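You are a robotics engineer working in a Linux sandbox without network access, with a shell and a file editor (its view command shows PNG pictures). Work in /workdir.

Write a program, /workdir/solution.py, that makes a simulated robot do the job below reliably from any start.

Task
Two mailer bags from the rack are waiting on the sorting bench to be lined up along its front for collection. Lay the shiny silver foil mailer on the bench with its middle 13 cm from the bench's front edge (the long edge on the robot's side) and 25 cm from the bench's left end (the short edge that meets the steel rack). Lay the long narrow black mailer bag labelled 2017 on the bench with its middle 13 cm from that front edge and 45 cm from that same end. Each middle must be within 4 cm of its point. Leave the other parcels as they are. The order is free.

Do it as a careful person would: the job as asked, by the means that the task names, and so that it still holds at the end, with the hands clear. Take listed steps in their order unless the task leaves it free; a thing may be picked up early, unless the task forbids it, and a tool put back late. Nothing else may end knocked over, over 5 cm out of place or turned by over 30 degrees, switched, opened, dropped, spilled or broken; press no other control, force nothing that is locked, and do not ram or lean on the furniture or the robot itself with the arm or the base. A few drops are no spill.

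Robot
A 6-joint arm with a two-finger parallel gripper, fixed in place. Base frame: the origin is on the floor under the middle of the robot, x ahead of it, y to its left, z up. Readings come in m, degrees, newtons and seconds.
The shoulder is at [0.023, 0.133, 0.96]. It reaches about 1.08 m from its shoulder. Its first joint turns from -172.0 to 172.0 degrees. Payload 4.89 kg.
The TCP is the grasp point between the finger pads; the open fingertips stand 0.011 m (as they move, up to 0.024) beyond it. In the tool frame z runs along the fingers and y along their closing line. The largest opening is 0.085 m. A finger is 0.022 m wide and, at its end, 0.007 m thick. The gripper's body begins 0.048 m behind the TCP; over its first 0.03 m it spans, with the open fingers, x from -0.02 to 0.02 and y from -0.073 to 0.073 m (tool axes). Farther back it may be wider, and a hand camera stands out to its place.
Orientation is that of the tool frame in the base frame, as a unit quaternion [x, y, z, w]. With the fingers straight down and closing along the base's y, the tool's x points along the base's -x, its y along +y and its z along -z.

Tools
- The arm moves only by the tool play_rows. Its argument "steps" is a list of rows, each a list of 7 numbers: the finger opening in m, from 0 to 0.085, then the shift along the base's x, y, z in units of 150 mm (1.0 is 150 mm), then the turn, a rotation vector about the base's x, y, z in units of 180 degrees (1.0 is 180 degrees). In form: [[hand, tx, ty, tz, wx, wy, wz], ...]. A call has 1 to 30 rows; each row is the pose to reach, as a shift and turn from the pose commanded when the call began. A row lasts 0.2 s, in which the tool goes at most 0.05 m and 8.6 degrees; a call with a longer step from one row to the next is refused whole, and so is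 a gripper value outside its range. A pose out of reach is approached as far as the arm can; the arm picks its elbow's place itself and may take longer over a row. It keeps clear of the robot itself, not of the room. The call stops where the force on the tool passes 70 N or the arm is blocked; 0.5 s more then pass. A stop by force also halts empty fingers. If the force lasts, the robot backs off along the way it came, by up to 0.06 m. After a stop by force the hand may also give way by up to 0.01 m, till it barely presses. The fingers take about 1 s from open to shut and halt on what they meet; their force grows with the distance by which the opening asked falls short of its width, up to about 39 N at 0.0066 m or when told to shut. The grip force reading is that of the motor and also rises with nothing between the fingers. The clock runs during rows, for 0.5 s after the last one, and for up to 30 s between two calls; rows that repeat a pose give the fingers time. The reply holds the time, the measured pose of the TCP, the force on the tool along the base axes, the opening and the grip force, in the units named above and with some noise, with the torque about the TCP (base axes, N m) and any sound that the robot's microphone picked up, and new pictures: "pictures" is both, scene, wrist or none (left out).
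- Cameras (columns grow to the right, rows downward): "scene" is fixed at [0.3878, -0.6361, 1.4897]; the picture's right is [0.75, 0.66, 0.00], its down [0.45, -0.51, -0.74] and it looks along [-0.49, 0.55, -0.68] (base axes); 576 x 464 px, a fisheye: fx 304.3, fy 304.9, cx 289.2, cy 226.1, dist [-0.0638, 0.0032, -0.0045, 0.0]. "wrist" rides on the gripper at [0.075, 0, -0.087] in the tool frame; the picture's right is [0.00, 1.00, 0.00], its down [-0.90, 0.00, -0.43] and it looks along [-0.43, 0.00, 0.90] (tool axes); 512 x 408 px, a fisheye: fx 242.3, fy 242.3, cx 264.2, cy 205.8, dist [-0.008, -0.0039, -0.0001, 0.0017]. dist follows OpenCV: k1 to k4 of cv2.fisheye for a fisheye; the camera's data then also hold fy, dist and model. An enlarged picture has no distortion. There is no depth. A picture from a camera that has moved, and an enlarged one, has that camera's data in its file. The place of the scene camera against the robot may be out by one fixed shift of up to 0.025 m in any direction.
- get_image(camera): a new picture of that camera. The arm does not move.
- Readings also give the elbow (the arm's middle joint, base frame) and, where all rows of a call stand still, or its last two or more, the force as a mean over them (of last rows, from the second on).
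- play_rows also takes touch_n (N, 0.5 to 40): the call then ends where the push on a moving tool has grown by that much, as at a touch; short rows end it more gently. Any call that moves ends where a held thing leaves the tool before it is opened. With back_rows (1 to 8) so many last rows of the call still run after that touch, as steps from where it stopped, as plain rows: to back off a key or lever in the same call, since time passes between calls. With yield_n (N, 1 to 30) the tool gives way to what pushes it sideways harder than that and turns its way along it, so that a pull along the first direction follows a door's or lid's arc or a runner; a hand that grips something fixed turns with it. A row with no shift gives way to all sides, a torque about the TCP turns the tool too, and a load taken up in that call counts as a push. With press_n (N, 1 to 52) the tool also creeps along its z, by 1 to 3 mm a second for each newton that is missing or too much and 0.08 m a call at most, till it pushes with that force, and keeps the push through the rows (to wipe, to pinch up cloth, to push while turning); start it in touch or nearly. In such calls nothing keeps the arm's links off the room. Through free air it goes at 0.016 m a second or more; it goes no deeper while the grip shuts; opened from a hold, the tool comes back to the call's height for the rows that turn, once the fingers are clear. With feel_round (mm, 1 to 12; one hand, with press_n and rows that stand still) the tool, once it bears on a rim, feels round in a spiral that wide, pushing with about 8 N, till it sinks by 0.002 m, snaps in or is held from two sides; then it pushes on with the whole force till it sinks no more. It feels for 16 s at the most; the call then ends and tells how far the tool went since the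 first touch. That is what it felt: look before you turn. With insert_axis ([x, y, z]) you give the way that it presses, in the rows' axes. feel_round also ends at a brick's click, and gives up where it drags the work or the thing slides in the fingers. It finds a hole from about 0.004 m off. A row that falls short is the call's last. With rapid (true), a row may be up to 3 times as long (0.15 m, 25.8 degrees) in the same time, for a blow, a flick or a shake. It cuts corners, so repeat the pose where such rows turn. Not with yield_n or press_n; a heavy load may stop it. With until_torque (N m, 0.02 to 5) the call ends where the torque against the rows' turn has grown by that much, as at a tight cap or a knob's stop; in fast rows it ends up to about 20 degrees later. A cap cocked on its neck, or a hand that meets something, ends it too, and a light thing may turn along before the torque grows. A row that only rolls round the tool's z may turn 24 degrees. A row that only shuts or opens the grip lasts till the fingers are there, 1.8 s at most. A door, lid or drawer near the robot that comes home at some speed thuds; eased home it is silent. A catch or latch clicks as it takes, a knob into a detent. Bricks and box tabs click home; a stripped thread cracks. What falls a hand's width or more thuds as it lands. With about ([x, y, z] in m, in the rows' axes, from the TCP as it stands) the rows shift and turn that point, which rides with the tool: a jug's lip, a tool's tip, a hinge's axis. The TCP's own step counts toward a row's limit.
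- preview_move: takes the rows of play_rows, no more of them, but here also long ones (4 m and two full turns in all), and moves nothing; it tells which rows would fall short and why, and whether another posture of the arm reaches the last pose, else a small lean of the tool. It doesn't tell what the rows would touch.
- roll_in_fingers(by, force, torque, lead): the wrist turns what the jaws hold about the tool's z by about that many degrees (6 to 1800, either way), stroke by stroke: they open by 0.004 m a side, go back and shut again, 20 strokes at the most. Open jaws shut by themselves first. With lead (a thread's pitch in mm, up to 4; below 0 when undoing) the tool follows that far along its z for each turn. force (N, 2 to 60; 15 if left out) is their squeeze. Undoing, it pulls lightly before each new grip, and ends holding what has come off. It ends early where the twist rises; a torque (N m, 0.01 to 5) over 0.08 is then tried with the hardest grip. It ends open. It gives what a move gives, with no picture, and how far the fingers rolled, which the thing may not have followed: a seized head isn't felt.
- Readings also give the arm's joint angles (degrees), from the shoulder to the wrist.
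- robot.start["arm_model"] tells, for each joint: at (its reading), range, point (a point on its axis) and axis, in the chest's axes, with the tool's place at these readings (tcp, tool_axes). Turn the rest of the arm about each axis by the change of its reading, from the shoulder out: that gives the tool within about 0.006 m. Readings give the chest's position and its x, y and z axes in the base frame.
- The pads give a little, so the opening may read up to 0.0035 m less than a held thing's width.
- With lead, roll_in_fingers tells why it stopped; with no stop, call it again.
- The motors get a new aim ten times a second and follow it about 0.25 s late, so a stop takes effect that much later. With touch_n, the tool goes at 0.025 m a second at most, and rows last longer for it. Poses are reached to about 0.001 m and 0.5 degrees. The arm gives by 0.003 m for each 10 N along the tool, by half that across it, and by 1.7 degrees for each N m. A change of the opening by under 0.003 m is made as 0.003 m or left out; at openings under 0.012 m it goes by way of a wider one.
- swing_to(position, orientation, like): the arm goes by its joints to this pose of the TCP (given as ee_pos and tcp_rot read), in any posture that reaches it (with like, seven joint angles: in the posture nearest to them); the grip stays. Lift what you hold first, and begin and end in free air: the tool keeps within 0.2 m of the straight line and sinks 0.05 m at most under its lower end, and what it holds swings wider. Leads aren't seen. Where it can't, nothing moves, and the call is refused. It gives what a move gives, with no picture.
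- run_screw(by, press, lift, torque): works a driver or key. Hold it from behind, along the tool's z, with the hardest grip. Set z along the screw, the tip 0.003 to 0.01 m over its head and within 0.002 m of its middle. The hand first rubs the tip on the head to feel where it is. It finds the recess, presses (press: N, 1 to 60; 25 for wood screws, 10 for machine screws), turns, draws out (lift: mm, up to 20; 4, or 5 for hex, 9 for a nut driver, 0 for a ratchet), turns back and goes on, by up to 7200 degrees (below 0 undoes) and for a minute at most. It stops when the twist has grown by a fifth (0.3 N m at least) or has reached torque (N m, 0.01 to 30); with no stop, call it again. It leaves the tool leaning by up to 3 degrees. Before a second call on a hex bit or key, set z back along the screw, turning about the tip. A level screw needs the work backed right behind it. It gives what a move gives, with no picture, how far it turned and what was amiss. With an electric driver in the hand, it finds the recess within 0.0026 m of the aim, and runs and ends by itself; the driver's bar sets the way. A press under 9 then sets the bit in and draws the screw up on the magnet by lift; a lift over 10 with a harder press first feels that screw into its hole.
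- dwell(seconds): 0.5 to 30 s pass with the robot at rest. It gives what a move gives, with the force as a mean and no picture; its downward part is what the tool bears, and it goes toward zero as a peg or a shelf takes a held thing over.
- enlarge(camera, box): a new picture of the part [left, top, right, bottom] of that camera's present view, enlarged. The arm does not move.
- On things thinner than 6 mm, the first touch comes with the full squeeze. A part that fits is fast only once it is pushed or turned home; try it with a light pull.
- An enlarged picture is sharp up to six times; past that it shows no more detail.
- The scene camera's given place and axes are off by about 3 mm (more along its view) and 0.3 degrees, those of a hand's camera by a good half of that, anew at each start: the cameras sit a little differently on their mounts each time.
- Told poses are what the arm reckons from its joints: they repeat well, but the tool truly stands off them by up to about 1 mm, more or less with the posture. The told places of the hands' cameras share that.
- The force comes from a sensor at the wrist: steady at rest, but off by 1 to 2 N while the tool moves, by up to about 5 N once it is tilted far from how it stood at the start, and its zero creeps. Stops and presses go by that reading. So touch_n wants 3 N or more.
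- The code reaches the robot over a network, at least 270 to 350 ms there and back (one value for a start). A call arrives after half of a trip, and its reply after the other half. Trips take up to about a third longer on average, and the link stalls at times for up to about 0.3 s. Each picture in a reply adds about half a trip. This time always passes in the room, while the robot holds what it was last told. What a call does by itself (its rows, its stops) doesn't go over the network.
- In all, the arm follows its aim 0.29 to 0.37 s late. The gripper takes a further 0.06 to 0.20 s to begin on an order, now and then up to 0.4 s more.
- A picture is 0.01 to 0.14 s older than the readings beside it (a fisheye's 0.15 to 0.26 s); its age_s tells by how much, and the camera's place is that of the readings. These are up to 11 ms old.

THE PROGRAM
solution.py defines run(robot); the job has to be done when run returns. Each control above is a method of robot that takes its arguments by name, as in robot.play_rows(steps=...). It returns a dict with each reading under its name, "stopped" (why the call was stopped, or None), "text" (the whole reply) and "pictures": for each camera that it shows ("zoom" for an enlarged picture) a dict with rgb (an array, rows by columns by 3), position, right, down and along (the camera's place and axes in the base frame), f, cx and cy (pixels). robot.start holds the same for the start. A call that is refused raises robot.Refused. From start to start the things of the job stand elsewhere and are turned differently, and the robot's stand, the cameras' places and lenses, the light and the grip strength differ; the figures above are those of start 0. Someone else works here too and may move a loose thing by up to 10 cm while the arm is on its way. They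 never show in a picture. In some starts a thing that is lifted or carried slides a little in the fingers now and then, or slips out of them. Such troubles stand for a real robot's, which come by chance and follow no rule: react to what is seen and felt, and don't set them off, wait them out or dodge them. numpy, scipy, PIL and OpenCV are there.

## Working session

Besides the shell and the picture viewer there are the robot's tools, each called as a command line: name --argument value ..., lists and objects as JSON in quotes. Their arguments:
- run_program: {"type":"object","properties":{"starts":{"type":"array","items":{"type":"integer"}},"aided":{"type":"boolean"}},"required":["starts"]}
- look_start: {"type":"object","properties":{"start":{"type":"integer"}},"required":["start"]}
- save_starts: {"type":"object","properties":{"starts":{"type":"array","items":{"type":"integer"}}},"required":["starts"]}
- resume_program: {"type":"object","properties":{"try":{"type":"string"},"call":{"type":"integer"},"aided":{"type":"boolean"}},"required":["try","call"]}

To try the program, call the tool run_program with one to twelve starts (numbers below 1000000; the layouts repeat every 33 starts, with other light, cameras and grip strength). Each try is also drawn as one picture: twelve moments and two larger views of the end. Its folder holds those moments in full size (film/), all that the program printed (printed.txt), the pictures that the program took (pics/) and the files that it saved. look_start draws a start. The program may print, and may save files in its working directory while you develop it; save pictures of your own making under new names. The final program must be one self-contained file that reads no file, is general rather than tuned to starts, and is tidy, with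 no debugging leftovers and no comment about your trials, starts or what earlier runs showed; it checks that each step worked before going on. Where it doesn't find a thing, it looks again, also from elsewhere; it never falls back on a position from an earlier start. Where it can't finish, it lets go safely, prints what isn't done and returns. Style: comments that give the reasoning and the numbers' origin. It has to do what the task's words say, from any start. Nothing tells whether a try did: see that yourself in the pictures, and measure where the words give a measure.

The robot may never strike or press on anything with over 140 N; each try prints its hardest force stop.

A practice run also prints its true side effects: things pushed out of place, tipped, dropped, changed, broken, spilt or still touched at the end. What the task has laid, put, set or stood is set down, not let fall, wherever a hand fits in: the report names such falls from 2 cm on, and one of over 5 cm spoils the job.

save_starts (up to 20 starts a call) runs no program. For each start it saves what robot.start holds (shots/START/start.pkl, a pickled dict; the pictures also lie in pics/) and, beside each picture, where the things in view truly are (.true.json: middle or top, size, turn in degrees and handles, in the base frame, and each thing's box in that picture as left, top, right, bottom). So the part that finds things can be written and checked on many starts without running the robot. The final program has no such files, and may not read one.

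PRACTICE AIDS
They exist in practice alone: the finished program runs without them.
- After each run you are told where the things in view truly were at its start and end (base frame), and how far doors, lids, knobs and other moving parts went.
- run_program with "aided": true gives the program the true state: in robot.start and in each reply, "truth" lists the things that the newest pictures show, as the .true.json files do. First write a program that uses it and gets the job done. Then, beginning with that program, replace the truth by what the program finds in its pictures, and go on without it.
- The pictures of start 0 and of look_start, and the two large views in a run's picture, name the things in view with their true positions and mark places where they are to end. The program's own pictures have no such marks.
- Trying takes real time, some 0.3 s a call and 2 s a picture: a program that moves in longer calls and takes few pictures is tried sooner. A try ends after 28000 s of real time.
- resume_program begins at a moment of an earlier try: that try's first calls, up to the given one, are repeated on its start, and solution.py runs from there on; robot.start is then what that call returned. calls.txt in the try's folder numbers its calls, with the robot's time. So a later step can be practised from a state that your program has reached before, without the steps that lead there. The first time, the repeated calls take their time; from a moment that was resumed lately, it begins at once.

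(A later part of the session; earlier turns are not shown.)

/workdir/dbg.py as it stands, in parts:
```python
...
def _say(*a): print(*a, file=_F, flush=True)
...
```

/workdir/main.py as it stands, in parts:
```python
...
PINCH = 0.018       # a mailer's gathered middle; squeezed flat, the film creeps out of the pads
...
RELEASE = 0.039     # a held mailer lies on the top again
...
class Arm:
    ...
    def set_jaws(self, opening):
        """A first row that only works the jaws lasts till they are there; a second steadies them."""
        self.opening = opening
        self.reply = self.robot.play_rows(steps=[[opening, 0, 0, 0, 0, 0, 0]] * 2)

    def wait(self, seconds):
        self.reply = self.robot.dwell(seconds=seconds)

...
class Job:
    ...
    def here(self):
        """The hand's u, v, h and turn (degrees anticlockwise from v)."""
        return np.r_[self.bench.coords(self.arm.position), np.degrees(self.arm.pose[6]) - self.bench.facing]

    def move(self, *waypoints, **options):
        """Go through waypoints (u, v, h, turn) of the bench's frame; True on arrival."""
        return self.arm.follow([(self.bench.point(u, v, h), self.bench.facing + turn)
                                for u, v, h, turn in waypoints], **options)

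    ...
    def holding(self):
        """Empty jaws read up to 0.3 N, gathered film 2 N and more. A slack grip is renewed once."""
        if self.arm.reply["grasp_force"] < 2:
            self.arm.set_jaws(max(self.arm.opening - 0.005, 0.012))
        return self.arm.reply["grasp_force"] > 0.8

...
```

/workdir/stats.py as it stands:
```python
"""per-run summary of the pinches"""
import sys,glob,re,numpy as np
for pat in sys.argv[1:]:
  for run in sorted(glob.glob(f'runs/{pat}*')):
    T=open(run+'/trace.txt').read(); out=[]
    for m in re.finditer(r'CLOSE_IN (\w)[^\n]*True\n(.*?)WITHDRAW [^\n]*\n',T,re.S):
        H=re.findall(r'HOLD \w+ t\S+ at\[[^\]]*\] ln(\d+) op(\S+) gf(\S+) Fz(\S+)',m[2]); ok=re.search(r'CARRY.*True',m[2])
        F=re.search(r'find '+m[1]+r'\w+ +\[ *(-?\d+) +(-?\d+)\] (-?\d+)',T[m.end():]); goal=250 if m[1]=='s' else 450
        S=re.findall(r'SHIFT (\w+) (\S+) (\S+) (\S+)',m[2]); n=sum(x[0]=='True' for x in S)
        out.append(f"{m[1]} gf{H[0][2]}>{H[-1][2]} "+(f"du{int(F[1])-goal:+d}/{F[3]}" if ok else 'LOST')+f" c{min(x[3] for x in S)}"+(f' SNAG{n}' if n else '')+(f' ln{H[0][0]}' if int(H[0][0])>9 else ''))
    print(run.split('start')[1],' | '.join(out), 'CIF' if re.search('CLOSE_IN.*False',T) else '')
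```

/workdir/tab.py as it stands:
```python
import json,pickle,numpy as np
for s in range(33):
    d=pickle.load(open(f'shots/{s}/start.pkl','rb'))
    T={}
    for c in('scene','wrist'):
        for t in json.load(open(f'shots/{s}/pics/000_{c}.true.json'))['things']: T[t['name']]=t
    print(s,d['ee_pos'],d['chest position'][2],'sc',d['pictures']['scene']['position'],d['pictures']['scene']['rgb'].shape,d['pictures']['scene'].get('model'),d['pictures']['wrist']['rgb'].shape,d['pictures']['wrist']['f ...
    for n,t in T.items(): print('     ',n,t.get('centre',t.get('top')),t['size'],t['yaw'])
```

```bash
cd /workdir && python3 tab.py 2>&1 | head -50; cat runs/018*start69/trace.txt | head -80; cat runs/018*start69/printed.txt
```

```text
0 [0.532, 0.272, 1.0411] 0.96 sc [ 0.3878 -0.6361  1.4897] (464, 576, 3) fisheye (408, 512, 3) 242.3 fisheye
      foil mailer [0.915, 0.354, 0.799] [0.2, 0.12, 0.037] 133.0
      sorting bench front [0.894, 0.329, 0.78] [1.64, 0.23] -45.0
      mailer bag [0.756, 0.469, 0.805] [0.235, 0.117, 0.05] 45.0
1 [0.5029, 0.2696, 1.0996] 0.9599 sc [0.2183 0.6463 1.482 ] (464, 576, 3) fisheye (408, 512, 3) 242.3 fisheye
      foil mailer [0.908, 0.358, 0.799] [0.2, 0.12, 0.037] 147.0
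      sorting bench front [0.894, 0.329, 0.78] [1.64, 0.23] -45.0
      mailer bag [0.756, 0.469, 0.805] [0.235, 0.117, 0.05] 45.0
2 [0.292, 0.3251, 1.0978] 0.96 sc [0.4078 0.4857 1.3276] (464, 576, 3) fisheye (408, 512, 3) 242.3 fisheye
      foil mailer [0.76, 0.307, 0.799] [0.2, 0.12, 0.037] 28.0
      sorting bench front [0.788, 0.293, 0.78] [1.64, 0.23] -45.0
      mailer bag [0.65, 0.433, 0.805] [0.235, 0.117, 0.05] 45.0
3 [0.5343, 0.1696, 1.0307] 0.9601 sc [0.2402 0.6514 1.3321] (464, 576, 3) fisheye (408, 512, 3) 242.3 fisheye
      foil mailer [0.914, 0.326, 0.799] [0.2, 0.12, 0.037] 180.0
      sorting bench front [0.894, 0.329, 0.78] [1.64, 0.23] -45.0
      mailer bag [0.756, 0.469, 0.805] [0.235, 0.117, 0.05] 45.0
4 [0.0694, 0.5899, 1.0324] 0.9602 sc [ 0.2275 -0.4786  1.3361] (464, 576, 3) fisheye (408, 512, 3) 242.3 fisheye
      foil mailer [0.934, 0.378, 0.799] [0.2, 0.12, 0.037] 143.0
      sorting bench front [0.894, 0.329, 0.78] [1.64, 0.23] -45.0
      mailer bag [0.756, 0.469, 0.805] [0.235, 0.117, 0.05] 45.0
5 [0.3994, 0.3471, 1.0418] 0.9599 sc [0.062  0.6588 1.4865] (464, 576, 3) fisheye (408, 512, 3) 242.3 fisheye
      foil mailer [0.877, 0.297, 0.799] [0.2, 0.12, 0.037] -35.0
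      sorting bench front [0.859, 0.293, 0.78] [1.64, 0.23] -45.0
      mailer bag [0.721, 0.433, 0.805] [0.235, 0.117, 0.05] 45.0
6 [0.3687, 0.4609, 1.0533] 0.96 sc [ 0.2087 -0.6325  1.4928] (464, 576, 3) fisheye (408, 512, 3) 242.3 fisheye
      foil mailer [0.844, 0.286, 0.799] [0.2, 0.12, 0.037] 142.0
      sorting bench front [0.859, 0.294, 0.78] [1.64, 0.23] -45.0
      mailer bag [0.721, 0.434, 0.805] [0.235, 0.117, 0.05] 45.0
7 [0.5835, 0.2612, 1.1154] 0.9602 sc [ 0.387  -0.6346  1.4918] (464, 576, 3) fisheye (408, 512, 3) 242.3 fisheye
      foil mailer [0.899, 0.333, 0.799] [0.2, 0.12, 0.037] 45.0
      sorting bench front [0.894, 0.329, 0.78] [1.64, 0.23] -45.0
      mailer bag [0.751, 0.499, 0.805] [0.235, 0.117, 0.05] 140.0
8 [0.6234, 0.1392, 1.0082] 0.9602 sc [0.4099 0.497  1.4838] (464, 576, 3) fisheye (408, 512, 3) 242.3 fisheye
      foil mailer [0.793, 0.298, 0.799] [0.2, 0.12, 0.037] 45.0
      sorting bench front [0.788, 0.293, 0.78] [1.64, 0.23] -45.0
      mailer bag [0.652, 0.457, 0.805] [0.235, 0.117, 0.05] 44.0
9 [0.2509, 0.5918, 1.0353] 0.96 sc [0.4189 0.6474 1.4904] (464, 576, 3) fisheye (408, 512, 3) 242.3 fisheye
      foil mailer [0.828, 0.263, 0.799] [0.2, 0.12, 0.037] 45.0
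      sorting bench front [0.824, 0.258, 0.78] [1.64, 0.23] -45.0
      mailer bag [0.673, 0.412, 0.805] [0.235, 0.117, 0.05] 143.0
10 [0.6171, 0.0902, 1.0899] 0.9601 sc [0.0718 0.4967 1.4948] (464, 576, 3) fisheye (408, 512, 3) 242.3 fisheye
      foil mailer [0.76, 0.304, 0.799] [0.2, 0.12, 0.037] -141.0
      sorting bench front [0.788, 0.294, 0.78] [1.64, 0.23] -45.0
      mailer bag [0.643, 0.45, 0.805] [0.235, 0.117, 0.05] 50.0
11 [0.2423, 0.4876, 1.0981] 0.96 sc [0.0647 0.6332 1.4955] (464, 576, 3) fisheye (408, 512, 3) 242.3 fisheye
      foil mailer [0.864, 0.298, 0.799] [0.2, 0.12, 0.037] 45.0
      sorting bench front [0.859, 0.293, 0.78] [1.64, 0.23] -45.0
      mailer bag [0.684, 0.437, 0.805] [0.235, 0.117, 0.05] 138.0
12 [0.0319, 0.5775, 1.0965] 0.96 sc [0.2374 0.5101 1.4918] (464, 576, 3) fisheye (408, 512, 3) 242.3 fisheye
      foil mailer [0.813, 0.333, 0.799] [0.2, 0.12, 0.037] 33.0
  move  t6.3 at[-101   90  300    0] ln0 op85.3 gf0.1 Fz-0.2  
  move  t10.1 at[-100  170  170    0] ln0 op85.3 gf0.1 Fz-0.2  
BENCH 0.2017 0.8371 0.7819 0.7082 0.706 0.0
  move  t15.0 at[700 100 300   0] ln0 op85.3 gf0.0 Fz-0.3  
    find silver [862 140] -48 sc0.61 sn1.00 fl0.98 lb0.153
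    find black  [647 125] 4 sc0.56 sn1.00 fl0.95 lb0.059
  move  t19.8 at[861 140 169 -48] ln6 op85.3 gf0.0 Fz-0.2  
    find silver [863 143] -48 sc0.90 sn1.00 fl0.95 lb0.088
    find black  [653 120] 2 sc0.36 sn0.57 fl0.48 lb0.023
  move  t24.1 at[864 142  75 -46] ln1 op85.3 gf0.0 Fz-0.3  
    find silver [905 105] -46 sc0.75 sn0.83 fl0.80 lb0.188
  move  t27.8 at[864 142 170 -46] ln6 op85.3 gf0.1 Fz-0.4  
  move  t29.0 at[864 142 170 -46] ln6 op85.3 gf0.1 Fz-0.7  
    find silver [905 105] -46 sc0.90 sn0.99 fl0.94 lb0.188
    find black  [655 118] 4 sc0.35 sn0.56 fl0.47 lb0.020
  move  t32.8 at[904 104 170 -46] ln3 op85.3 gf0.1 Fz0.0  
    find silver [904 103] -48 sc0.89 sn0.99 fl0.94 lb0.116
    find black  [654 125] 4 sc0.48 sn0.59 fl0.55 lb0.043
  move  t37.2 at[904 103  75 -47] ln0 op85.3 gf0.0 Fz0.4  
    find silver [903 105] -46 sc0.90 sn0.99 fl0.94 lb0.127
  move  t42.2 at[904 103  28 -47] ln0 op85.3 gf0.4 Fz2.9  
    find silver [903 105] -46 sc0.73 sn0.82 fl0.78 lb0.071
CLOSE_IN silver foil mailer True
  HOLD True t47.3 at[905 103  30 -47] ln0 op19.2 gf6.2 Fz5.24  
  move  t49.1 at[904 103  54 -47] ln0 op18.5 gf4.1 Fz-0.9  
  HOLD True t49.1 at[904 103  54 -47] ln0 op18.5 gf4.1 Fz-0.9  
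  move  t58.1 at[250 130  58   0] ln0 op16.8 gf2.7 Fz-1.1  
  HOLD True t58.1 at[250 130  58   0] ln0 op16.8 gf2.7 Fz-1.1  
  move  t60.0 at[250 130  39   0] ln0 op16.8 gf2.5 Fz-0.5  
CARRY silver foil mailer True
  move  t64.2 at[250 130  62   0] ln0 op85.3 gf0.0 Fz-0.5  
  move  t67.4 at[280 129  62   0] ln0 op85.3 gf0.0 Fz-0.4  
  SHIFT False 0.0 0.75 0.75 e0.089
  move  t71.0 at[250 130  81   0] ln0 op85.3 gf0.1 Fz-0.2  
  SHIFT False 0.0 0.73 0.73 e0.067
WITHDRAW silver foil mailer
  move  t74.3 at[250 130 170   0] ln0 op85.3 gf0.0 Fz-0.3  
  move  t76.4 at[350  99 300   0] ln0 op85.3 gf0.0 Fz-0.3  
    find silver [254 133] 2 sc0.92 sn1.00 fl0.95 lb0.109
    find black  [649 128] 0 sc0.94 sn1.00 fl0.97 lb0.095
  move  t81.7 at[650 128 170   0] ln0 op85.3 gf0.1 Fz-0.1  
    find black  [652 130] 0 sc0.91 sn1.00 fl0.95 lb0.070
    find silver [270 130] 8 sc0.74 sn0.86 fl0.81 lb0.071
  move  t86.1 at[650 131  75   1] ln0 op85.3 gf0.1 Fz0.4  
    find black  [648 105] 4 sc0.79 sn0.91 fl0.85 lb0.037
  move  t91.1 at[651 130  28   1] ln0 op85.5 gf0.7 Fz4.8  
    find black  [655 135] -2 sc0.67 sn0.77 fl0.72 lb0.012
CLOSE_IN black mailer 2017 True
  HOLD True t97.0 at[651 130  30   1] ln0 op19.5 gf6.3 Fz6.37  
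  move  t98.6 at[651 130  54   1] ln0 op19.2 gf4.7 Fz-1.4  
  HOLD True t98.6 at[651 130  54   1] ln0 op19.2 gf4.7 Fz-1.4  
  move  t102.0 at[450 130  58   0] ln0 op19.2 gf4.1 Fz-1.4  
  HOLD True t102.0 at[450 130  58   0] ln0 op19.2 gf4.1 Fz-1.4  
  move  t103.8 at[450 130  40   0] ln0 op19.2 gf4.5 Fz-0.4  
CARRY black mailer 2017 True
  move  t107.9 at[450 130  63   0] ln0 op85.3 gf0.1 Fz-0.7  
  move  t111.4 at[479 130  63   0] ln0 op85.3 gf0.0 Fz-0.5  
  SHIFT False 0.0 0.99 0.99 e0.393
  move  t114.9 at[451 130  81   0] ln0 op85.3 gf0.0 Fz-0.6  
  SHIFT False 0.0 0.98 0.98 e0.376
WITHDRAW black mailer 2017
  move  t118.1 at[450 130 170   0] ln0 op85.3 gf0.1 Fz-0.3  
  move  t120.1 at[350 100 300   0] ln0 op85.3 gf0.0 Fz-0.1  
    find silver [253 133] 2 sc0.92 sn1.00 fl0.95 lb0.084
    find black  [453 133] -2 sc0.86 sn1.00 fl0.94 lb0.102
The silver foil mailer lies 13.3 cm from the front edge and 25.3 cm from the left end.
The black mailer 2017 lies 13.3 cm from the front edge and 45.3 cm from the left end.
```

```bash
cd /workdir && for r in 010 014 015 016; do python3 stats.py $r 2>/dev/null | grep -E "LOST|CIF"; done
cat > hook_stack.py <<'EOF'

# ======== development hook: let the foil go over the black mailer once
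import os as _os
_carry0 = Job.carry
_done = []
def _carry(self, mailer):
    if _done or mailer is not self.foil:
        return _carry0(self, mailer)
    _done.append(1)
    self.arm.set_jaws(PINCH)
    self.holding()
    route = self.route(mailer)
    off = [0.0, 0.035, -0.035, 0.06, -0.06, 0.085][int(abs(self.arm.robot.start['ee_pos'][0]) * 1e4) % 6]
    k = int(np.argmin([abs(w[0] - self.black.spot[0] - off) for w in route]))
    _say('HOOK off', off)
    self.move(route[0], step=0.012)
    self.move(*route[1:k + 1], step=0.03)
    self.arm.set_jaws(0.06); self.arm.wait(1); self.arm.set_jaws(PINCH)
    self.move(*route[k + 1:], step=0.03)
    mailer.spot = self.here()[:2]
    if self.holding():
        self.move((*mailer.goal, RELEASE, 0.0), step=0.005, touch_n=8)
Job.carry = _carry
EOF
cat main.py hook_stack.py dbg.py > solution.py
```

```text
(no output)
```

run_program --starts '[14,16,17,18,19,20]'

```text
start 14: the program ran to its end; ended at 205 s after 93 calls; force stops 0; side effects: none; picture: runs/019_start14/film.png
truly, at the start (base frame, m): foil mailer middle [0.889, 0.263, 0.799], turned 121.0 degrees; sorting bench front top [0.894, 0.258, 0.78], turned -45.0 degrees; mailer bag middle [0.756, 0.398, 0.805], turned 45.0 degrees
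truly, at the end (base frame, m): foil mailer middle [0.467, 0.688, 0.796]; sorting bench front top [0.894, 0.258, 0.78], turned -45.0 degrees; mailer bag middle [0.612, 0.547, 0.796]; mailer bag middle [0.704, 0.797, 0.809], turned -45.0 degrees; mailer bag middle [0.863, 0.667, 0.807], turned -45.0 degrees
truly, parts that move: flat kitchen scale tare button slides from 0 (shut) to 2 (open) mm: -0 at the start, -0 to -0 on the way, -0 at the end
The silver foil mailer lies 13.3 cm from the front edge and 25.1 cm from the left end.
The black mailer 2017 lies 13.3 cm from the front edge and 44.6 cm from the left end.

start 16: the program ran to its end; ended at 1063 s after 358 calls; force stops 0; side effects: none; picture: runs/019_start16/film.png
truly, at the start (base frame, m): foil mailer middle [0.868, 0.292, 0.799], turned 48.0 degrees; sorting bench front top [0.859, 0.293, 0.78], turned -45.0 degrees; mailer bag middle [0.721, 0.433, 0.805], turned 45.0 degrees
truly, at the end (base frame, m): foil mailer middle [0.437, 0.731, 0.828]; sorting bench front top [0.859, 0.293, 0.78], turned -45.0 degrees; mailer bag middle [0.428, 0.734, 0.795]; parcel box middle [1.043, 0.442, 0.815], turned -39.0 degrees; parcel box middle [1.149, 0.35, 0.81], turned -49.0 degrees
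truly, parts that move: top bench cabinet drawer slides from 0 (shut) to 515 (open) mm: 0 at the start, 0 to 0 on the way, 0 at the end
The silver foil mailer lies 14.8 cm from the front edge and 23.3 cm from the left end.
Not done: the black mailer 2017 is not laid at its point.

start 17: the program ran to its end; ended at 162 s after 73 calls; force stops 0; side effects: none; picture: runs/019_start17/film.png
truly, at the start (base frame, m): foil mailer middle [0.876, 0.254, 0.799], turned -48.0 degrees; sorting bench front top [0.894, 0.258, 0.78], turned -45.0 degrees; mailer bag middle [0.756, 0.398, 0.805], turned 45.0 degrees
truly, at the end (base frame, m): foil mailer middle [0.458, 0.676, 0.799]; sorting bench front top [0.894, 0.258, 0.78], turned -45.0 degrees; mailer bag middle [0.617, 0.544, 0.796]; mailer bag middle [0.704, 0.797, 0.809], turned -45.0 degrees; mailer bag middle [0.863, 0.667, 0.807], turned -45.0 degrees
The silver foil mailer lies 12.0 cm from the front edge and 24.7 cm from the left end.
The black mailer 2017 lies 13.5 cm from the front edge and 45.2 cm from the left end.

start 18: the program ran to its end; ended at 178 s after 84 calls; force stops 0; side effects: none; picture: runs/019_start18/film.png
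truly, at the start (base frame, m): foil mailer middle [0.807, 0.34, 0.799], turned 52.0 degrees; mailer bag middle [0.686, 0.469, 0.805], turned 45.0 degrees
truly, at the end (base frame, m): foil mailer middle [0.408, 0.757, 0.801]; sorting bench front top [0.824, 0.329, 0.78], turned -45.0 degrees; mailer bag middle [0.541, 0.615, 0.796]; mailer bag middle [0.633, 0.868, 0.809], turned -45.0 degrees; mailer bag middle [0.793, 0.737, 0.807], turned -45.0 degrees
The silver foil mailer lies 14.0 cm from the front edge and 25.4 cm from the left end.
The black mailer 2017 lies 12.8 cm from the front edge and 44.9 cm from the left end.

start 19: the program ran to its end; ended at 171 s after 82 calls; force stops 0; side effects: none; picture: runs/019_start19/film.png
truly, at the start (base frame, m): foil mailer middle [0.827, 0.282, 0.799], turned 133.0 degrees; sorting bench front top [0.824, 0.258, 0.78], turned -45.0 degrees; mailer bag middle [0.686, 0.398, 0.805], turned 45.0 degrees
truly, at the end (base frame, m): foil mailer middle [0.395, 0.685, 0.799]; sorting bench front top [0.824, 0.258, 0.78], turned -45.0 degrees; mailer bag middle [0.546, 0.54, 0.795]; mailer bag middle [0.633, 0.797, 0.809], turned -45.0 degrees; mailer bag middle [0.793, 0.667, 0.807], turned -45.0 degrees
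truly, parts that move: flat kitchen scale tare button slides from 0 (shut) to 2 (open) mm: -0 at the start, -0 to -0 on the way, -0 at the end
The silver foil mailer lies 12.8 cm from the front edge and 24.6 cm from the left end.
The black mailer 2017 lies 13.3 cm from the front edge and 45.9 cm from the left end.

start 20: the program ran to its end; ended at 192 s after 93 calls; force stops 0; side effects: none; picture: runs/019_start20/film.png
truly, at the start (base frame, m): foil mailer middle [0.794, 0.281, 0.799], turned 152.0 degrees; sorting bench front top [0.788, 0.293, 0.78], turned -45.0 degrees; mailer bag middle [0.65, 0.433, 0.805], turned 45.0 degrees
truly, at the end (base frame, m): foil mailer middle [0.361, 0.712, 0.797]; sorting bench front top [0.788, 0.293, 0.78], turned -45.0 degrees; mailer bag middle [0.509, 0.575, 0.796]; mailer bag middle [0.598, 0.833, 0.809], turned -45.0 degrees; mailer bag middle [0.757, 0.702, 0.807], turned -45.0 degrees
The silver foil mailer lies 12.5 cm from the front edge and 25.3 cm from the left end.
The black mailer 2017 lies 13.0 cm from the front edge and 45.5 cm from the left end.
```

```bash
cd /workdir && for s in 14 16 17 18 19 20; do echo == $s; grep -E "HOOK|CLOSE_IN|CARRY|HOLD" runs/019_start$s/trace.txt | head -24; done; sed -n 20,90p runs/019_start16/trace.txt
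```

```text
== 14
CLOSE_IN silver foil mailer True
  HOLD True t35.7 at[845 134  31  75] ln0 op20.0 gf7.3 Fz8.53  
HOOK off 0.035
  HOLD False t53.3 at[250 130  58   0] ln0 op12.8 gf0.0 Fz0.32  
CARRY silver foil mailer False
CLOSE_IN silver foil mailer True
  HOLD True t91.2 at[692 172  33  38] ln1 op20.4 gf9.2 Fz12.7  
  HOLD True t94.3 at[694 172  97  38] ln1 op18.8 gf3.0 Fz-1.5  
  HOLD True t100.5 at[250 131  58   0] ln0 op18.8 gf2.7 Fz-0.5  
CARRY silver foil mailer True
CLOSE_IN silver foil mailer True
  HOLD True t137.4 at[236 123  30  30] ln0 op19.6 gf6.3 Fz4.84  
  HOLD True t139.0 at[236 123  54  30] ln0 op18.8 gf4.3 Fz-0.4  
  HOLD True t141.8 at[250 130  58   0] ln0 op18.8 gf4.0 Fz-0.6  
CARRY silver foil mailer True
CLOSE_IN black mailer 2017 True
  HOLD True t180.1 at[602 106  32  24] ln0 op20.0 gf6.6 Fz8.84  
  HOLD True t181.8 at[602 105  52  24] ln0 op18.8 gf5.1 Fz-0.7  
  HOLD True t184.6 at[450 130  58   0] ln0 op18.4 gf3.3 Fz-1.3  
CARRY black mailer 2017 True
== 16
CLOSE_IN silver foil mailer True
  HOLD True t28.8 at[859 131  31   0] ln0 op18.7 gf7.3 Fz7.44  
HOOK off 0.06
  HOLD False t45.9 at[250 130  59   0] ln0 op12.8 gf0.1 Fz0.1  
CARRY silver foil mailer False
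CLOSE_IN silver foil mailer True
  HOLD True t92.8 at[697 116  32   0] ln0 op20.0 gf11.7 Fz11.32  
  HOLD True t95.2 at[697 114 100   0] ln0 op19.3 gf8.2 Fz-2.1  
  HOLD True t100.9 at[249 130  57   0] ln0 op18.7 gf6.4 Fz-1.2  
CARRY silver foil mailer True
CLOSE_IN silver foil mailer True
  HOLD True t470.6 at[262 135  33  -3] ln0 op19.6 gf8.7 Fz10.84  
  HOLD True t472.2 at[263 134  51  -3] ln0 op18.7 gf5.7 Fz-1.0  
  HOLD True t473.5 at[249 130  59   0] ln0 op18.7 gf5.8 Fz-0.8  
CARRY silver foil mailer True
CLOSE_IN silver foil mailer True
  HOLD True t689.7 at[277 151  32   0] ln1 op19.3 gf8.2 Fz9.34  
  HOLD True t692.0 at[278 150  99   0] ln1 op17.3 gf2.8 Fz-1.1  
  HOLD True t693.8 at[250 130 105   0] ln0 op17.3 gf2.9 Fz-0.4  
CARRY silver foil mailer False
CLOSE_IN silver foil mailer True
  HOLD True t751.5 at[1222   77   32    6] ln31 op18.0 gf2.7 Fz6.36  
CARRY silver foil mailer False
CLOSE_IN silver foil mailer True
== 17
CLOSE_IN silver foil mailer True
  HOLD True t35.6 at[848 117  30  85] ln0 op16.8 gf4.4 Fz7.12  
HOOK off 0.06
  HOLD False t53.2 at[250 129  58   0] ln0 op13.2 gf0.1 Fz-0.27  
CARRY silver foil mailer False
CLOSE_IN silver foil mailer True
  HOLD True t91.8 at[718 119  30  47] ln0 op19.2 gf7.5 Fz6.22  
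  HOLD True t94.3 at[718 118 101  47] ln0 op18.5 gf4.8 Fz-0.9  
  HOLD True t100.3 at[250 130  58   0] ln0 op18.5 gf5.1 Fz-0.6  
CARRY silver foil mailer True
CLOSE_IN black mailer 2017 True
  HOLD True t137.5 at[654 126  31   7] ln0 op19.5 gf7.6 Fz7.84  
  HOLD True t139.2 at[654 126  53   7] ln0 op18.7 gf6.4 Fz-1.2  
  HOLD True t142.6 at[450 130  58   0] ln0 op18.5 gf4.2 Fz-1.1  
CARRY black mailer 2017 True
== 18
CLOSE_IN silver foil mailer True
  HOLD True t32.6 at[834 126  31   5] ln0 op19.6 gf4.6 Fz7.85  
HOOK off 0.035
  HOLD False t49.9 at[250 130  58   0] ln0 op13.1 gf0.1 Fz-0.14  
CARRY silver foil mailer False
CLOSE_IN silver foil mailer True
  HOLD True t109.1 at[706 121  33  18] ln0 op21.6 gf11.5 Fz11.8  
  HOLD True t111.5 at[706 120  98  18] ln0 op18.7 gf3.5 Fz-0.2  
  HOLD True t117.3 at[250 130  58   0] ln1 op18.7 gf3.0 Fz-0.7  
CARRY silver foil mailer True
CLOSE_IN black mailer 2017 True
  HOLD True t154.1 at[661 133  31   7] ln0 op21.2 gf8.7 Fz7.3  
  HOLD True t155.7 at[661 132  53   7] ln0 op20.3 gf6.8 Fz-0.9  
  HOLD True t159.1 at[450 130  58   0] ln0 op20.3 gf6.5 Fz-1.0  
CARRY black mailer 2017 True
== 19
CLOSE_IN silver foil mailer True
  HOLD True t33.5 at[842 157  30  86] ln0 op19.1 gf7.5 Fz7.1  
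HOOK off -0.035
  HOLD False t51.4 at[250 130  59   0] ln0 op12.4 gf0.0 Fz0.57  
CARRY silver foil mailer False
CLOSE_IN silver foil mailer True
  HOLD True t105.7 at[599 133  31  14] ln0 op20.5 gf12.5 Fz10.03  
  HOLD True t108.7 at[598 133 100  14] ln0 op18.9 gf4.5 Fz-1.7  
  HOLD True t113.4 at[250 130  58   0] ln0 op18.4 gf2.3 Fz-0.4  
CARRY silver foil mailer True
CLOSE_IN black mailer 2017 True
  HOLD True t148.3 at[539 123  29   0] ln0 op19.6 gf7.5 Fz7.09  
  HOLD True t149.9 at[540 123  55   0] ln0 op20.7 gf5.5 Fz-1.4  
  HOLD True t152.0 at[450 130  58   0] ln0 op17.9 gf6.3 Fz-0.7  
CARRY black mailer 2017 True
== 20
CLOSE_IN silver foil mailer True
  HOLD True t30.1 at[860 126  30 -76] ln0 op19.0 gf4.7 Fz6.46  
HOOK off -0.06
  HOLD False t47.1 at[250 131  58   0] ln0 op13.3 gf0.1 Fz0.3  
CARRY silver foil mailer False
CLOSE_IN silver foil mailer True
  HOLD True t86.6 at[572 142  28 -31] ln0 op18.7 gf7.3 Fz4.59  
  HOLD True t89.0 at[572 141 103 -31] ln0 op18.4 gf4.5 Fz-0.5  
  HOLD True t93.5 at[250 130  58   0] ln1 op18.0 gf3.4 Fz-0.7  
CARRY silver foil mailer True
CLOSE_IN silver foil mailer True
  HOLD True t128.0 at[278 122  27  -5] ln0 op19.7 gf5.1 Fz2.79  
  HOLD True t129.5 at[278 122  57  -5] ln0 op19.0 gf3.8 Fz-0.3  
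  HOLD True t131.1 at[250 130  59   0] ln0 op18.0 gf4.2 Fz-0.1  
CARRY silver foil mailer True
CLOSE_IN black mailer 2017 True
  HOLD True t169.0 at[643 130  29  -2] ln0 op18.4 gf3.9 Fz6.53  
  HOLD True t170.6 at[643 129  55  -2] ln0 op18.4 gf4.1 Fz-1.0  
  HOLD True t173.7 at[450 130  58   0] ln0 op18.4 gf3.1 Fz-0.8  
CARRY black mailer 2017 True
  HOLD False t45.9 at[250 130  59   0] ln0 op12.8 gf0.1 Fz0.1  
CARRY silver foil mailer False
  move  t47.7 at[250 130  39   0] ln0 op12.8 gf0.0 Fz0.5  
  move  t51.7 at[250 130  62   0] ln0 op85.1 gf0.0 Fz-0.2  
  move  t54.8 at[280 130  62   0] ln0 op85.1 gf0.1 Fz-0.3  
  SHIFT False -60.0 0.00 0.00 e0.000
  move  t57.9 at[250 130  80   0] ln1 op85.1 gf0.0 Fz-0.1  
  SHIFT False -60.0 0.00 0.00 e0.000
WITHDRAW silver foil mailer
  move  t61.1 at[250 130 170   0] ln0 op85.1 gf0.0 Fz-0.4  
  move  t63.1 at[350 100 301   0] ln0 op85.1 gf0.0 Fz0.0  
    find silver [726 153] 38 sc0.50 sn1.00 fl1.00 lb0.214
    find black  [654 130] 0 sc0.94 sn1.00 fl0.97 lb0.067
  move  t68.4 at[727 153 170  38] ln0 op85.1 gf0.0 Fz0.1  
    find silver [723 128] 14 sc0.61 sn1.00 fl1.00 lb0.057
    find black  [638  65] 20 sc0.08 sn0.70 fl0.37 lb0.004
  move  t73.4 at[723 127  75  14] ln0 op85.1 gf0.0 Fz0.9  
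    find silver [705 118] 2 sc0.75 sn0.98 fl0.98 lb0.083
  move  t76.8 at[723 127 170  14] ln0 op85.1 gf0.0 Fz0.6  
  move  t78.0 at[724 128 170  14] ln0 op85.1 gf0.1 Fz0.3  
    find silver [699 115] 2 sc0.81 sn1.00 fl1.00 lb0.046
    find black  [646  60] 22 sc0.34 sn0.74 fl0.53 lb0.010
  move  t82.4 at[697 115  74   0] ln0 op85.1 gf0.0 Fz1.1  
    find silver [697 150] 2 sc0.92 sn1.00 fl0.99 lb0.115
  move  t87.2 at[697 115  30   0] ln0 op86.0 gf0.9 Fz8.7  
    find silver [702 130] 6 sc0.67 sn0.79 fl0.74 lb0.059
CLOSE_IN silver foil mailer True
  HOLD True t92.8 at[697 116  32   0] ln0 op20.0 gf11.7 Fz11.32  
  move  t95.2 at[697 114 100   0] ln0 op19.3 gf8.2 Fz-2.1  
  HOLD True t95.2 at[697 114 100   0] ln0 op19.3 gf8.2 Fz-2.1  
  move  t100.9 at[249 130  57   0] ln0 op18.7 gf6.4 Fz-1.2  
  HOLD True t100.9 at[249 130  57   0] ln0 op18.7 gf6.4 Fz-1.2  
  move  t102.7 at[251 131  41   0] ln0 op18.7 gf6.7 Fz1.6  
CARRY silver foil mailer True
  move  t106.6 at[251 130  63   0] ln0 op85.1 gf0.1 Fz-0.5  
  move  t110.0 at[281 130  63   0] ln0 op85.1 gf0.0 Fz0.2  
  SHIFT False 0.0 0.89 0.89 e0.324
  move  t113.2 at[251 130  81  -1] ln1 op85.1 gf0.1 Fz0.1  
  SHIFT True 12.5 0.58 0.45 e0.350
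  move  t116.3 at[251 130  52   0] ln0 op85.1 gf0.1 Fz0.3  
  move  t133.4 at[251 131  63   0] ln0 op85.1 gf0.1 Fz-0.4  
  move  t137.0 at[281 131  63   0] ln0 op85.1 gf0.0 Fz0.3  
  SHIFT False -2.5 0.84 0.84 e0.341
  move  t140.2 at[251 130  80   0] ln0 op85.1 gf0.1 Fz-0.1  
  SHIFT True 10.0 0.61 0.52 e0.358
  move  t143.3 at[252 130  53   0] ln0 op85.1 gf0.1 Fz1.0  
  move  t160.3 at[250 130  63   0] ln0 op85.1 gf0.1 Fz0.3  
  move  t163.6 at[280 131  62   0] ln0 op85.1 gf0.9 Fz0.1  
  SHIFT False -2.5 0.88 0.88 e0.378
  move  t166.8 at[251 130  81   0] ln0 op85.1 gf0.0 Fz0.2  
  SHIFT True 7.5 0.75 0.73 e0.374
  move  t169.8 at[251 131  53   0] ln0 op85.1 gf0.0 Fz1.5  
  move  t186.8 at[251 130  63   0] ln0 op85.1 gf0.0 Fz0.0  
  move  t190.1 at[281 130  63   0] ln0 op85.1 gf0.2 Fz0.3  
  SHIFT False -5.0 0.83 0.83 e0.404
  move  t193.4 at[250 131  80   0] ln0 op85.1 gf0.0 Fz0.3  
  SHIFT True 7.5 0.75 0.72 e0.401
  move  t196.6 at[251 130  53  -1] ln1 op85.1 gf0.1 Fz1.5  
  move  t213.7 at[251 130  63   0] ln0 op85.1 gf0.0 Fz-0.4  
  move  t217.0 at[281 130  63   0] ln0 op85.1 gf0.0 Fz0.1  
  SHIFT True -7.5 0.79 0.79 e0.427
  move  t220.3 at[251 131  52   0] ln0 op85.1 gf0.7 Fz1.8  
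  move  t237.4 at[251 130  62   0] ln0 op85.1 gf0.1 Fz-0.4  
  move  t240.4 at[280 130  63   0] ln0 op85.1 gf0.1 Fz0.0  
  SHIFT False -2.5 0.91 0.91 e0.398
  move  t243.9 at[252 130  81   0] ln0 op85.1 gf0.1 Fz0.0  
  SHIFT True 7.5 0.81 0.78 e0.397
  move  t246.9 at[250 131  53   0] ln0 op85.1 gf0.0 Fz1.4  
  move  t263.9 at[250 130  62   0] ln0 op85.1 gf0.0 Fz0.0  
  move  t267.2 at[281 130  63  -1] ln0 op85.1 gf0.2 Fz0.6  
  SHIFT False -5.0 0.86 0.86 e0.447
```

View /workdir/runs/019_start16/film.png

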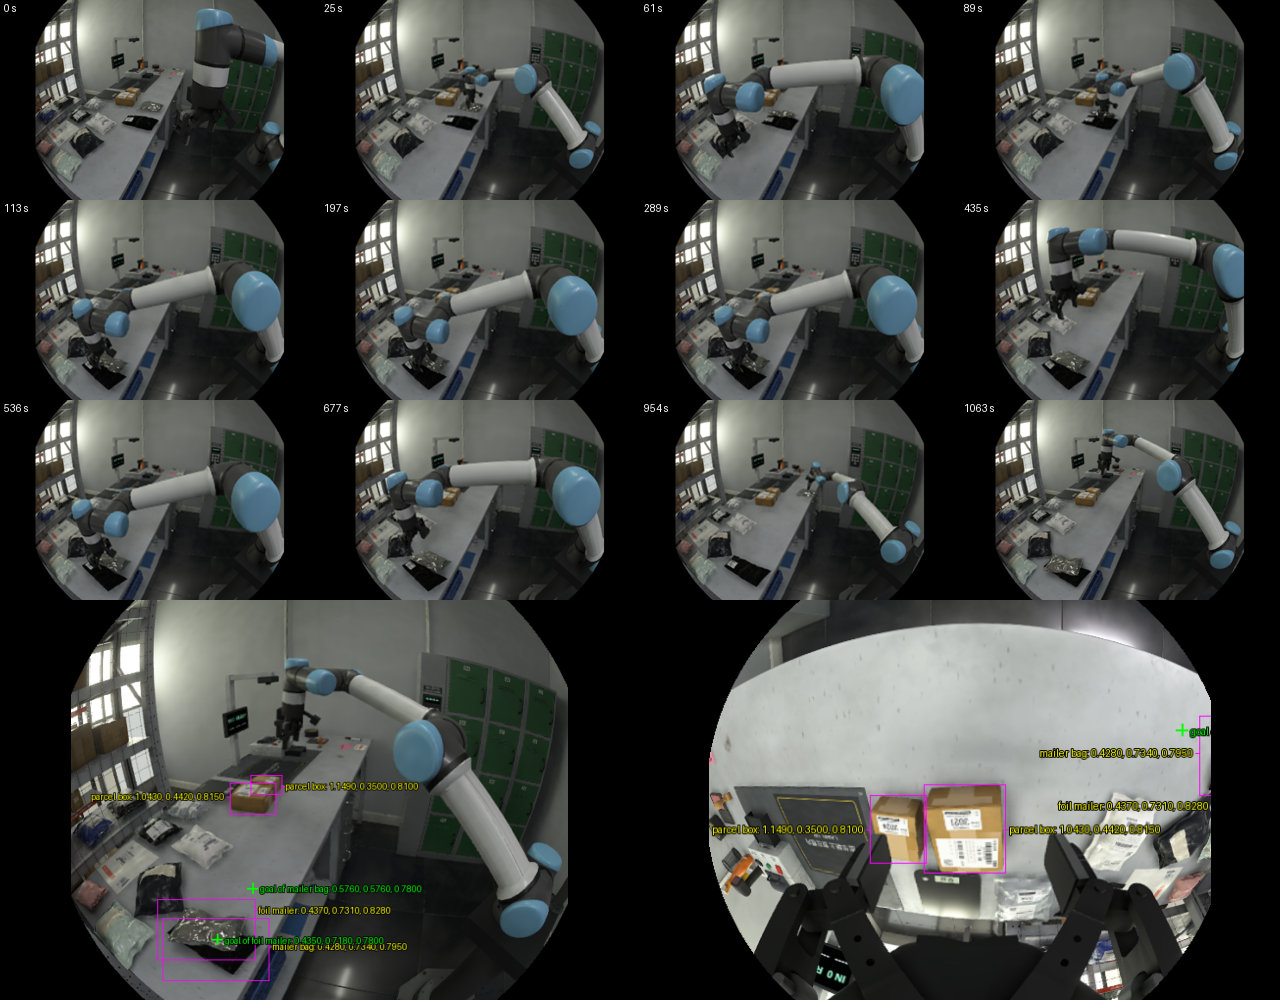

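```bash
cd /workdir && grep -vE "SHIFT" runs/019_start16/trace.txt | awk '/t43[0-9]/{p=1} p' | grep -vE "at\[2[4-8][0-9] 1[23][0-9]  (5|6|8)" | head -120
```

```text
  move  t430.4 at[701 100 301   0] ln0 op85.1 gf0.0 Fz0.7  
    find black  [1243  318] 46 sc-0.14 sn0.53 fl0.37 lb-0.000
  move  t434.9 at[349 100 300   0] ln0 op85.1 gf0.1 Fz0.0  
    find black  [202  83] -10 sc0.21 sn0.84 fl0.70 lb0.034
  move  t440.9 at[950  60 300   0] ln1 op85.1 gf0.1 Fz0.3  
    find black  [654   0] 66 sc-0.45 sn0.44 fl0.00 lb0.000
  move  t446.2 at[550 200 300   0] ln2 op85.1 gf0.1 Fz0.7  
    find black  [270 318] 26 sc0.01 sn1.00 fl0.72 lb-0.000
  move  t450.6 at[850 159 300   0] ln9 op85.1 gf0.1 Fz0.4  
    find black  [292 318] -48 sc-0.16 sn0.51 fl0.40 lb0.074
  move  t456.6 at[282 150 170   6] ln0 op85.1 gf0.1 Fz0.5  
    find silver [280 138] 12 sc0.70 sn1.00 fl1.00 lb0.107
    find black  [195  90] 0 sc0.29 sn0.86 fl0.75 lb0.062
  move  t460.9 at[263 134  75  -3] ln0 op85.1 gf0.1 Fz0.7  
    find silver [277 143] 10 sc0.85 sn0.99 fl0.99 lb0.071
  move  t465.8 at[263 135  30  -3] ln0 op86.0 gf1.4 Fz6.3  
    find silver [278 135] 8 sc0.78 sn0.86 fl0.83 lb0.035
CLOSE_IN silver foil mailer True
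  HOLD True t470.6 at[262 135  33  -3] ln0 op19.6 gf8.7 Fz10.84  
  move  t475.3 at[250 130  40   0] ln0 op18.7 gf5.0 Fz2.3  
CARRY silver foil mailer True
WITHDRAW silver foil mailer
  move  t639.3 at[251 130 170   0] ln0 op84.8 gf0.1 Fz-0.1  
  move  t641.3 at[350 100 300   0] ln0 op84.8 gf0.0 Fz0.2  
    find silver [272 148] 0 sc0.75 sn1.00 fl1.00 lb0.092
    find black  [197  78] -14 sc0.23 sn0.82 fl0.70 lb0.025
  move  t646.5 at[700 100 300   0] ln0 op84.8 gf0.0 Fz0.1  
    find black  [155 110] 30 sc-0.05 sn0.53 fl0.40 lb0.018
  move  t651.2 at[350 100 300   0] ln0 op84.8 gf0.0 Fz0.2  
    find black  [197  78] -14 sc0.22 sn0.82 fl0.69 lb0.024
  move  t657.2 at[950  60 300   0] ln1 op84.8 gf0.1 Fz0.8  
    find black  [653   0] 66 sc-0.45 sn0.44 fl-0.00 lb0.000
  move  t663.1 at[551 200 300   0] ln2 op84.8 gf0.0 Fz0.1  
    find black  [270 318] 24 sc-0.02 sn1.00 fl0.71 lb0.000
  move  t668.4 at[850 159 300   0] ln9 op84.8 gf0.0 Fz0.2  
    find black  [292 318] -48 sc-0.18 sn0.51 fl0.39 lb0.074
  move  t675.0 at[272 148 170   0] ln0 op84.8 gf0.0 Fz0.5  
    find silver [276 150] 0 sc0.92 sn1.00 fl1.00 lb0.089
    find black  [184  85] 4 sc0.37 sn0.83 fl0.78 lb0.102
  move  t680.0 at[277 150  75   0] ln0 op84.8 gf0.0 Fz0.6  
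    find silver [282 163] 6 sc0.86 sn1.00 fl0.99 lb0.149
  move  t684.8 at[277 151  30   0] ln1 op86.0 gf3.2 Fz7.4  
    find silver [285 133] 2 sc0.88 sn0.93 fl0.91 lb0.124
CLOSE_IN silver foil mailer True
  HOLD True t689.7 at[277 151  32   0] ln1 op19.3 gf8.2 Fz9.34  
  move  t692.0 at[278 150  99   0] ln1 op17.3 gf2.8 Fz-1.1  
  HOLD True t692.0 at[278 150  99   0] ln1 op17.3 gf2.8 Fz-1.1  
  move  t693.8 at[250 130 105   0] ln0 op17.3 gf2.9 Fz-0.4  
  HOLD True t693.8 at[250 130 105   0] ln0 op17.3 gf2.9 Fz-0.4  
CARRY silver foil mailer False
  move  t703.3 at[250 130  77   0] ln0 op85.1 gf0.0 Fz-0.8  
  move  t706.5 at[280 131  78   0] ln0 op85.1 gf0.0 Fz-0.5  
  move  t709.8 at[250 132  95   0] ln0 op85.1 gf0.0 Fz-0.6  
WITHDRAW silver foil mailer
  move  t712.6 at[250 131 170   0] ln0 op85.1 gf0.1 Fz-0.6  
  move  t714.6 at[351 100 300   0] ln0 op85.1 gf0.1 Fz-0.2  
    find silver [565  73] -88 sc0.22 sn1.00 fl0.89 lb0.029
    find black  [232 130] 0 sc0.91 sn1.00 fl0.96 lb0.085
  move  t720.3 at[699 100 300   0] ln0 op85.1 gf0.1 Fz0.0  
    find silver [959 113] -2 sc0.40 sn1.00 fl0.99 lb0.001
  move  t724.8 at[959 113 171  -2] ln1 op85.1 gf0.1 Fz-0.3  
    find silver [1092  110] 4 sc0.78 sn0.96 fl0.96 lb0.087
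    find black  [407 130] 66 sc-0.29 sn0.00 fl0.00 lb0.000
  move  t729.5 at[1091  110  170    4] ln17 op85.1 gf0.0 Fz-0.2  
    find silver [1243  113] 6 sc0.48 sn1.00 fl0.95 lb0.029
    find black  [528   0] 30 sc-0.40 sn0.00 fl0.00 lb0.000
  move  t733.6 at[1229   97  170    6] ln42 op85.1 gf0.2 Fz0.0  
    find silver [1222   78] 8 sc0.78 sn0.89 fl0.84 lb0.140
    find black  [647   0] 30 sc-0.40 sn0.00 fl0.00 lb0.000
  move  t737.1 at[1222   78  170    8] ln35 op85.1 gf0.0 Fz-0.3  
    find silver [1225   78] 8 sc0.78 sn0.89 fl0.83 lb0.147
    find black  [647   0] 30 sc-0.40 sn0.00 fl-0.00 lb-0.000
  move  t741.2 at[1222   77   75    6] ln31 op85.1 gf0.0 Fz0.2  
    find silver [1231   68] -2 sc0.69 sn0.80 fl0.75 lb0.145
  move  t746.1 at[1220   77   30    5] ln30 op85.7 gf0.1 Fz6.4  
    find silver [1234   85] 0 sc0.81 sn0.91 fl0.87 lb0.158
CLOSE_IN silver foil mailer True
  HOLD True t751.5 at[1222   77   32    6] ln31 op18.0 gf2.7 Fz6.36  
  move FALSE t753.1 at[1222   77   52    6] ln31 op16.4 gf0.0 Fz-0.2 stopped in row 3: the held thing left the tool; the commande 
CARRY silver foil mailer False
  move FALSE t755.0 at[1222   77   41    6] ln30 op16.4 gf0.0 Fz2.2 stopped in row 3: the force on the tool changed by as much a 
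  move  t758.9 at[1222   76   64    6] ln31 op85.1 gf0.2 Fz-0.6  
  move  t762.7 at[1252   79   64    6] ln40 op85.1 gf0.1 Fz0.9  
  move  t766.3 at[1222   76   54    5] ln31 op85.1 gf0.0 Fz1.0  
  move  t783.3 at[1221   76   62    5] ln31 op85.1 gf0.0 Fz-0.4  
  move  t787.1 at[1252   80   63    5] ln40 op85.1 gf0.1 Fz0.5  
  move  t790.9 at[1223   77   54    5] ln31 op85.1 gf0.1 Fz1.3  
  move  t807.9 at[1221   76   63    5] ln31 op85.1 gf0.1 Fz-0.7  
  move  t811.6 at[1252   79   64    6] ln40 op85.1 gf0.0 Fz0.3  
  move  t815.3 at[1222   76   54    5] ln31 op85.1 gf0.0 Fz1.0  
  move  t832.2 at[1222   77   63    5] ln31 op85.1 gf0.2 Fz-0.5  
  move  t836.0 at[1251   79   64    6] ln40 op85.1 gf0.5 Fz0.4  
  move  t839.9 at[1221   76   54    5] ln31 op85.1 gf0.0 Fz1.3  
  move  t857.1 at[1223   77   64    6] ln31 op85.1 gf0.1 Fz-0.6  
  move  t860.8 at[1251   79   63    5] ln40 op85.1 gf0.0 Fz0.6  
  move  t864.4 at[1222   76   55    5] ln31 op85.1 gf0.1 Fz0.8  
  move  t881.8 at[1222   77   64    5] ln31 op85.1 gf0.0 Fz-0.9  
  move  t885.6 at[1251   79   64    5] ln40 op85.1 gf0.3 Fz0.5  
  move  t889.2 at[1223   76   55    5] ln31 op85.1 gf0.1 Fz1.1  
  move  t906.2 at[1221   77   62    5] ln31 op85.1 gf0.0 Fz-1.1  
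  move  t909.8 at[1252   79   63    6] ln40 op85.1 gf0.2 Fz0.0  
  move  t913.4 at[1222   77   54    6] ln31 op85.1 gf0.1 Fz0.7  
  move  t930.4 at[1222   77   63    5] ln31 op85.1 gf0.0 Fz-0.6  
  move  t934.1 at[1252   79   64    6] ln40 op85.1 gf0.1 Fz-0.4  
  move  t937.7 at[1222   77   53    6] ln31 op85.1 gf0.0 Fz-0.1  
  move  t955.0 at[1222   77   64    5] ln31 op85.1 gf0.0 Fz-1.1  
  move  t958.6 at[1251   79   64    6] ln40 op85.1 gf0.0 Fz-0.7  
  move  t962.4 at[1222   77   81    5] ln31 op85.1 gf0.1 Fz-0.3  
WITHDRAW silver foil mailer
  move  t965.4 at[1222   77  170    5] ln35 op85.1 gf0.1 Fz-0.9  
  move  t968.4 at[849 100 301   0] ln0 op85.1 gf0.0 Fz-0.5  
    find silver [1124   73] 4 sc0.73 sn0.85 fl0.82 lb0.132
    find black  [299  30] 38 sc-0.19 sn0.20 fl0.00 lb-0.000
  move  t973.3 at[701 100 300   0] ln0 op85.1 gf0.0 Fz0.0  
    find black  [230 130] 0 sc0.89 sn1.00 fl0.97 lb0.105
  move  t979.5 at[351 101 300   0] ln0 op85.1 gf0.0 Fz-0.1  
    find black  [232 130] 0 sc0.91 sn1.00 fl0.96 lb0.078
  move  t987.5 at[1125   72  170    4] ln16 op85.1 gf0.1 Fz-0.2  
    find silver [1130   68] 4 sc0.76 sn0.84 fl0.80 lb0.151
    find black  [563   0] 30 sc-0.40 sn0.00 fl-0.00 lb-0.000
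```

```bash
cd /workdir && ls runs | sed 's/_start.*//' | uniq -c; grep -l "left the tool" runs/*/calls.txt runs/*/trace.txt runs/*/printed.txt 2>/dev/null; echo; grep -c "HOLD False" runs/*/trace.txt | grep -v ":0"; echo; for r in 014 015 016 018; do for d in runs/${r}_*; do echo -n "$(basename $d):$(grep -c '^CARRY' $d/trace.txt) "; done; echo; done
```

```text
      1 002
      1 004
      1 005
      3 006
      4 007
      6 008
     12 009
      3 010
      1 011
      1 012
      1 013
     12 014
     12 015
     12 016
      1 017
     12 018
      6 019
runs/014_start34/trace.txt
runs/019_start16/trace.txt
runs/010_start27/printed.txt

runs/016_start61/trace.txt:1
runs/016_start66/trace.txt:1
runs/019_start14/trace.txt:1
runs/019_start16/trace.txt:1
runs/019_start17/trace.txt:1
runs/019_start18/trace.txt:1
runs/019_start19/trace.txt:1
runs/019_start20/trace.txt:1

014_start33:1 014_start34:2 014_start35:2 014_start36:1 014_start37:2 014_start38:2 014_start39:4 014_start40:2 014_start41:1 014_start42:2 014_start43:1 014_start44:2 
015_start45:2 015_start46:2 015_start47:2 015_start48:3 015_start49:2 015_start50:2 015_start51:2 015_start52:4 015_start53:2 015_start54:2 015_start55:2 015_start56:2 
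016_start57:2 016_start58:3 016_start59:2 016_start60:2 016_start61:3 016_start62:2 016_start63:2 016_start64:2 016_start65:2 016_start66:3 016_start67:3 016_start68:3 
018_start69:2 018_start70:2 018_start71:2 018_start72:2 018_start73:2 018_start74:2 018_start75:2 018_start76:2 018_start77:2 018_start78:2 018_start79:2 018_start81:2 
```

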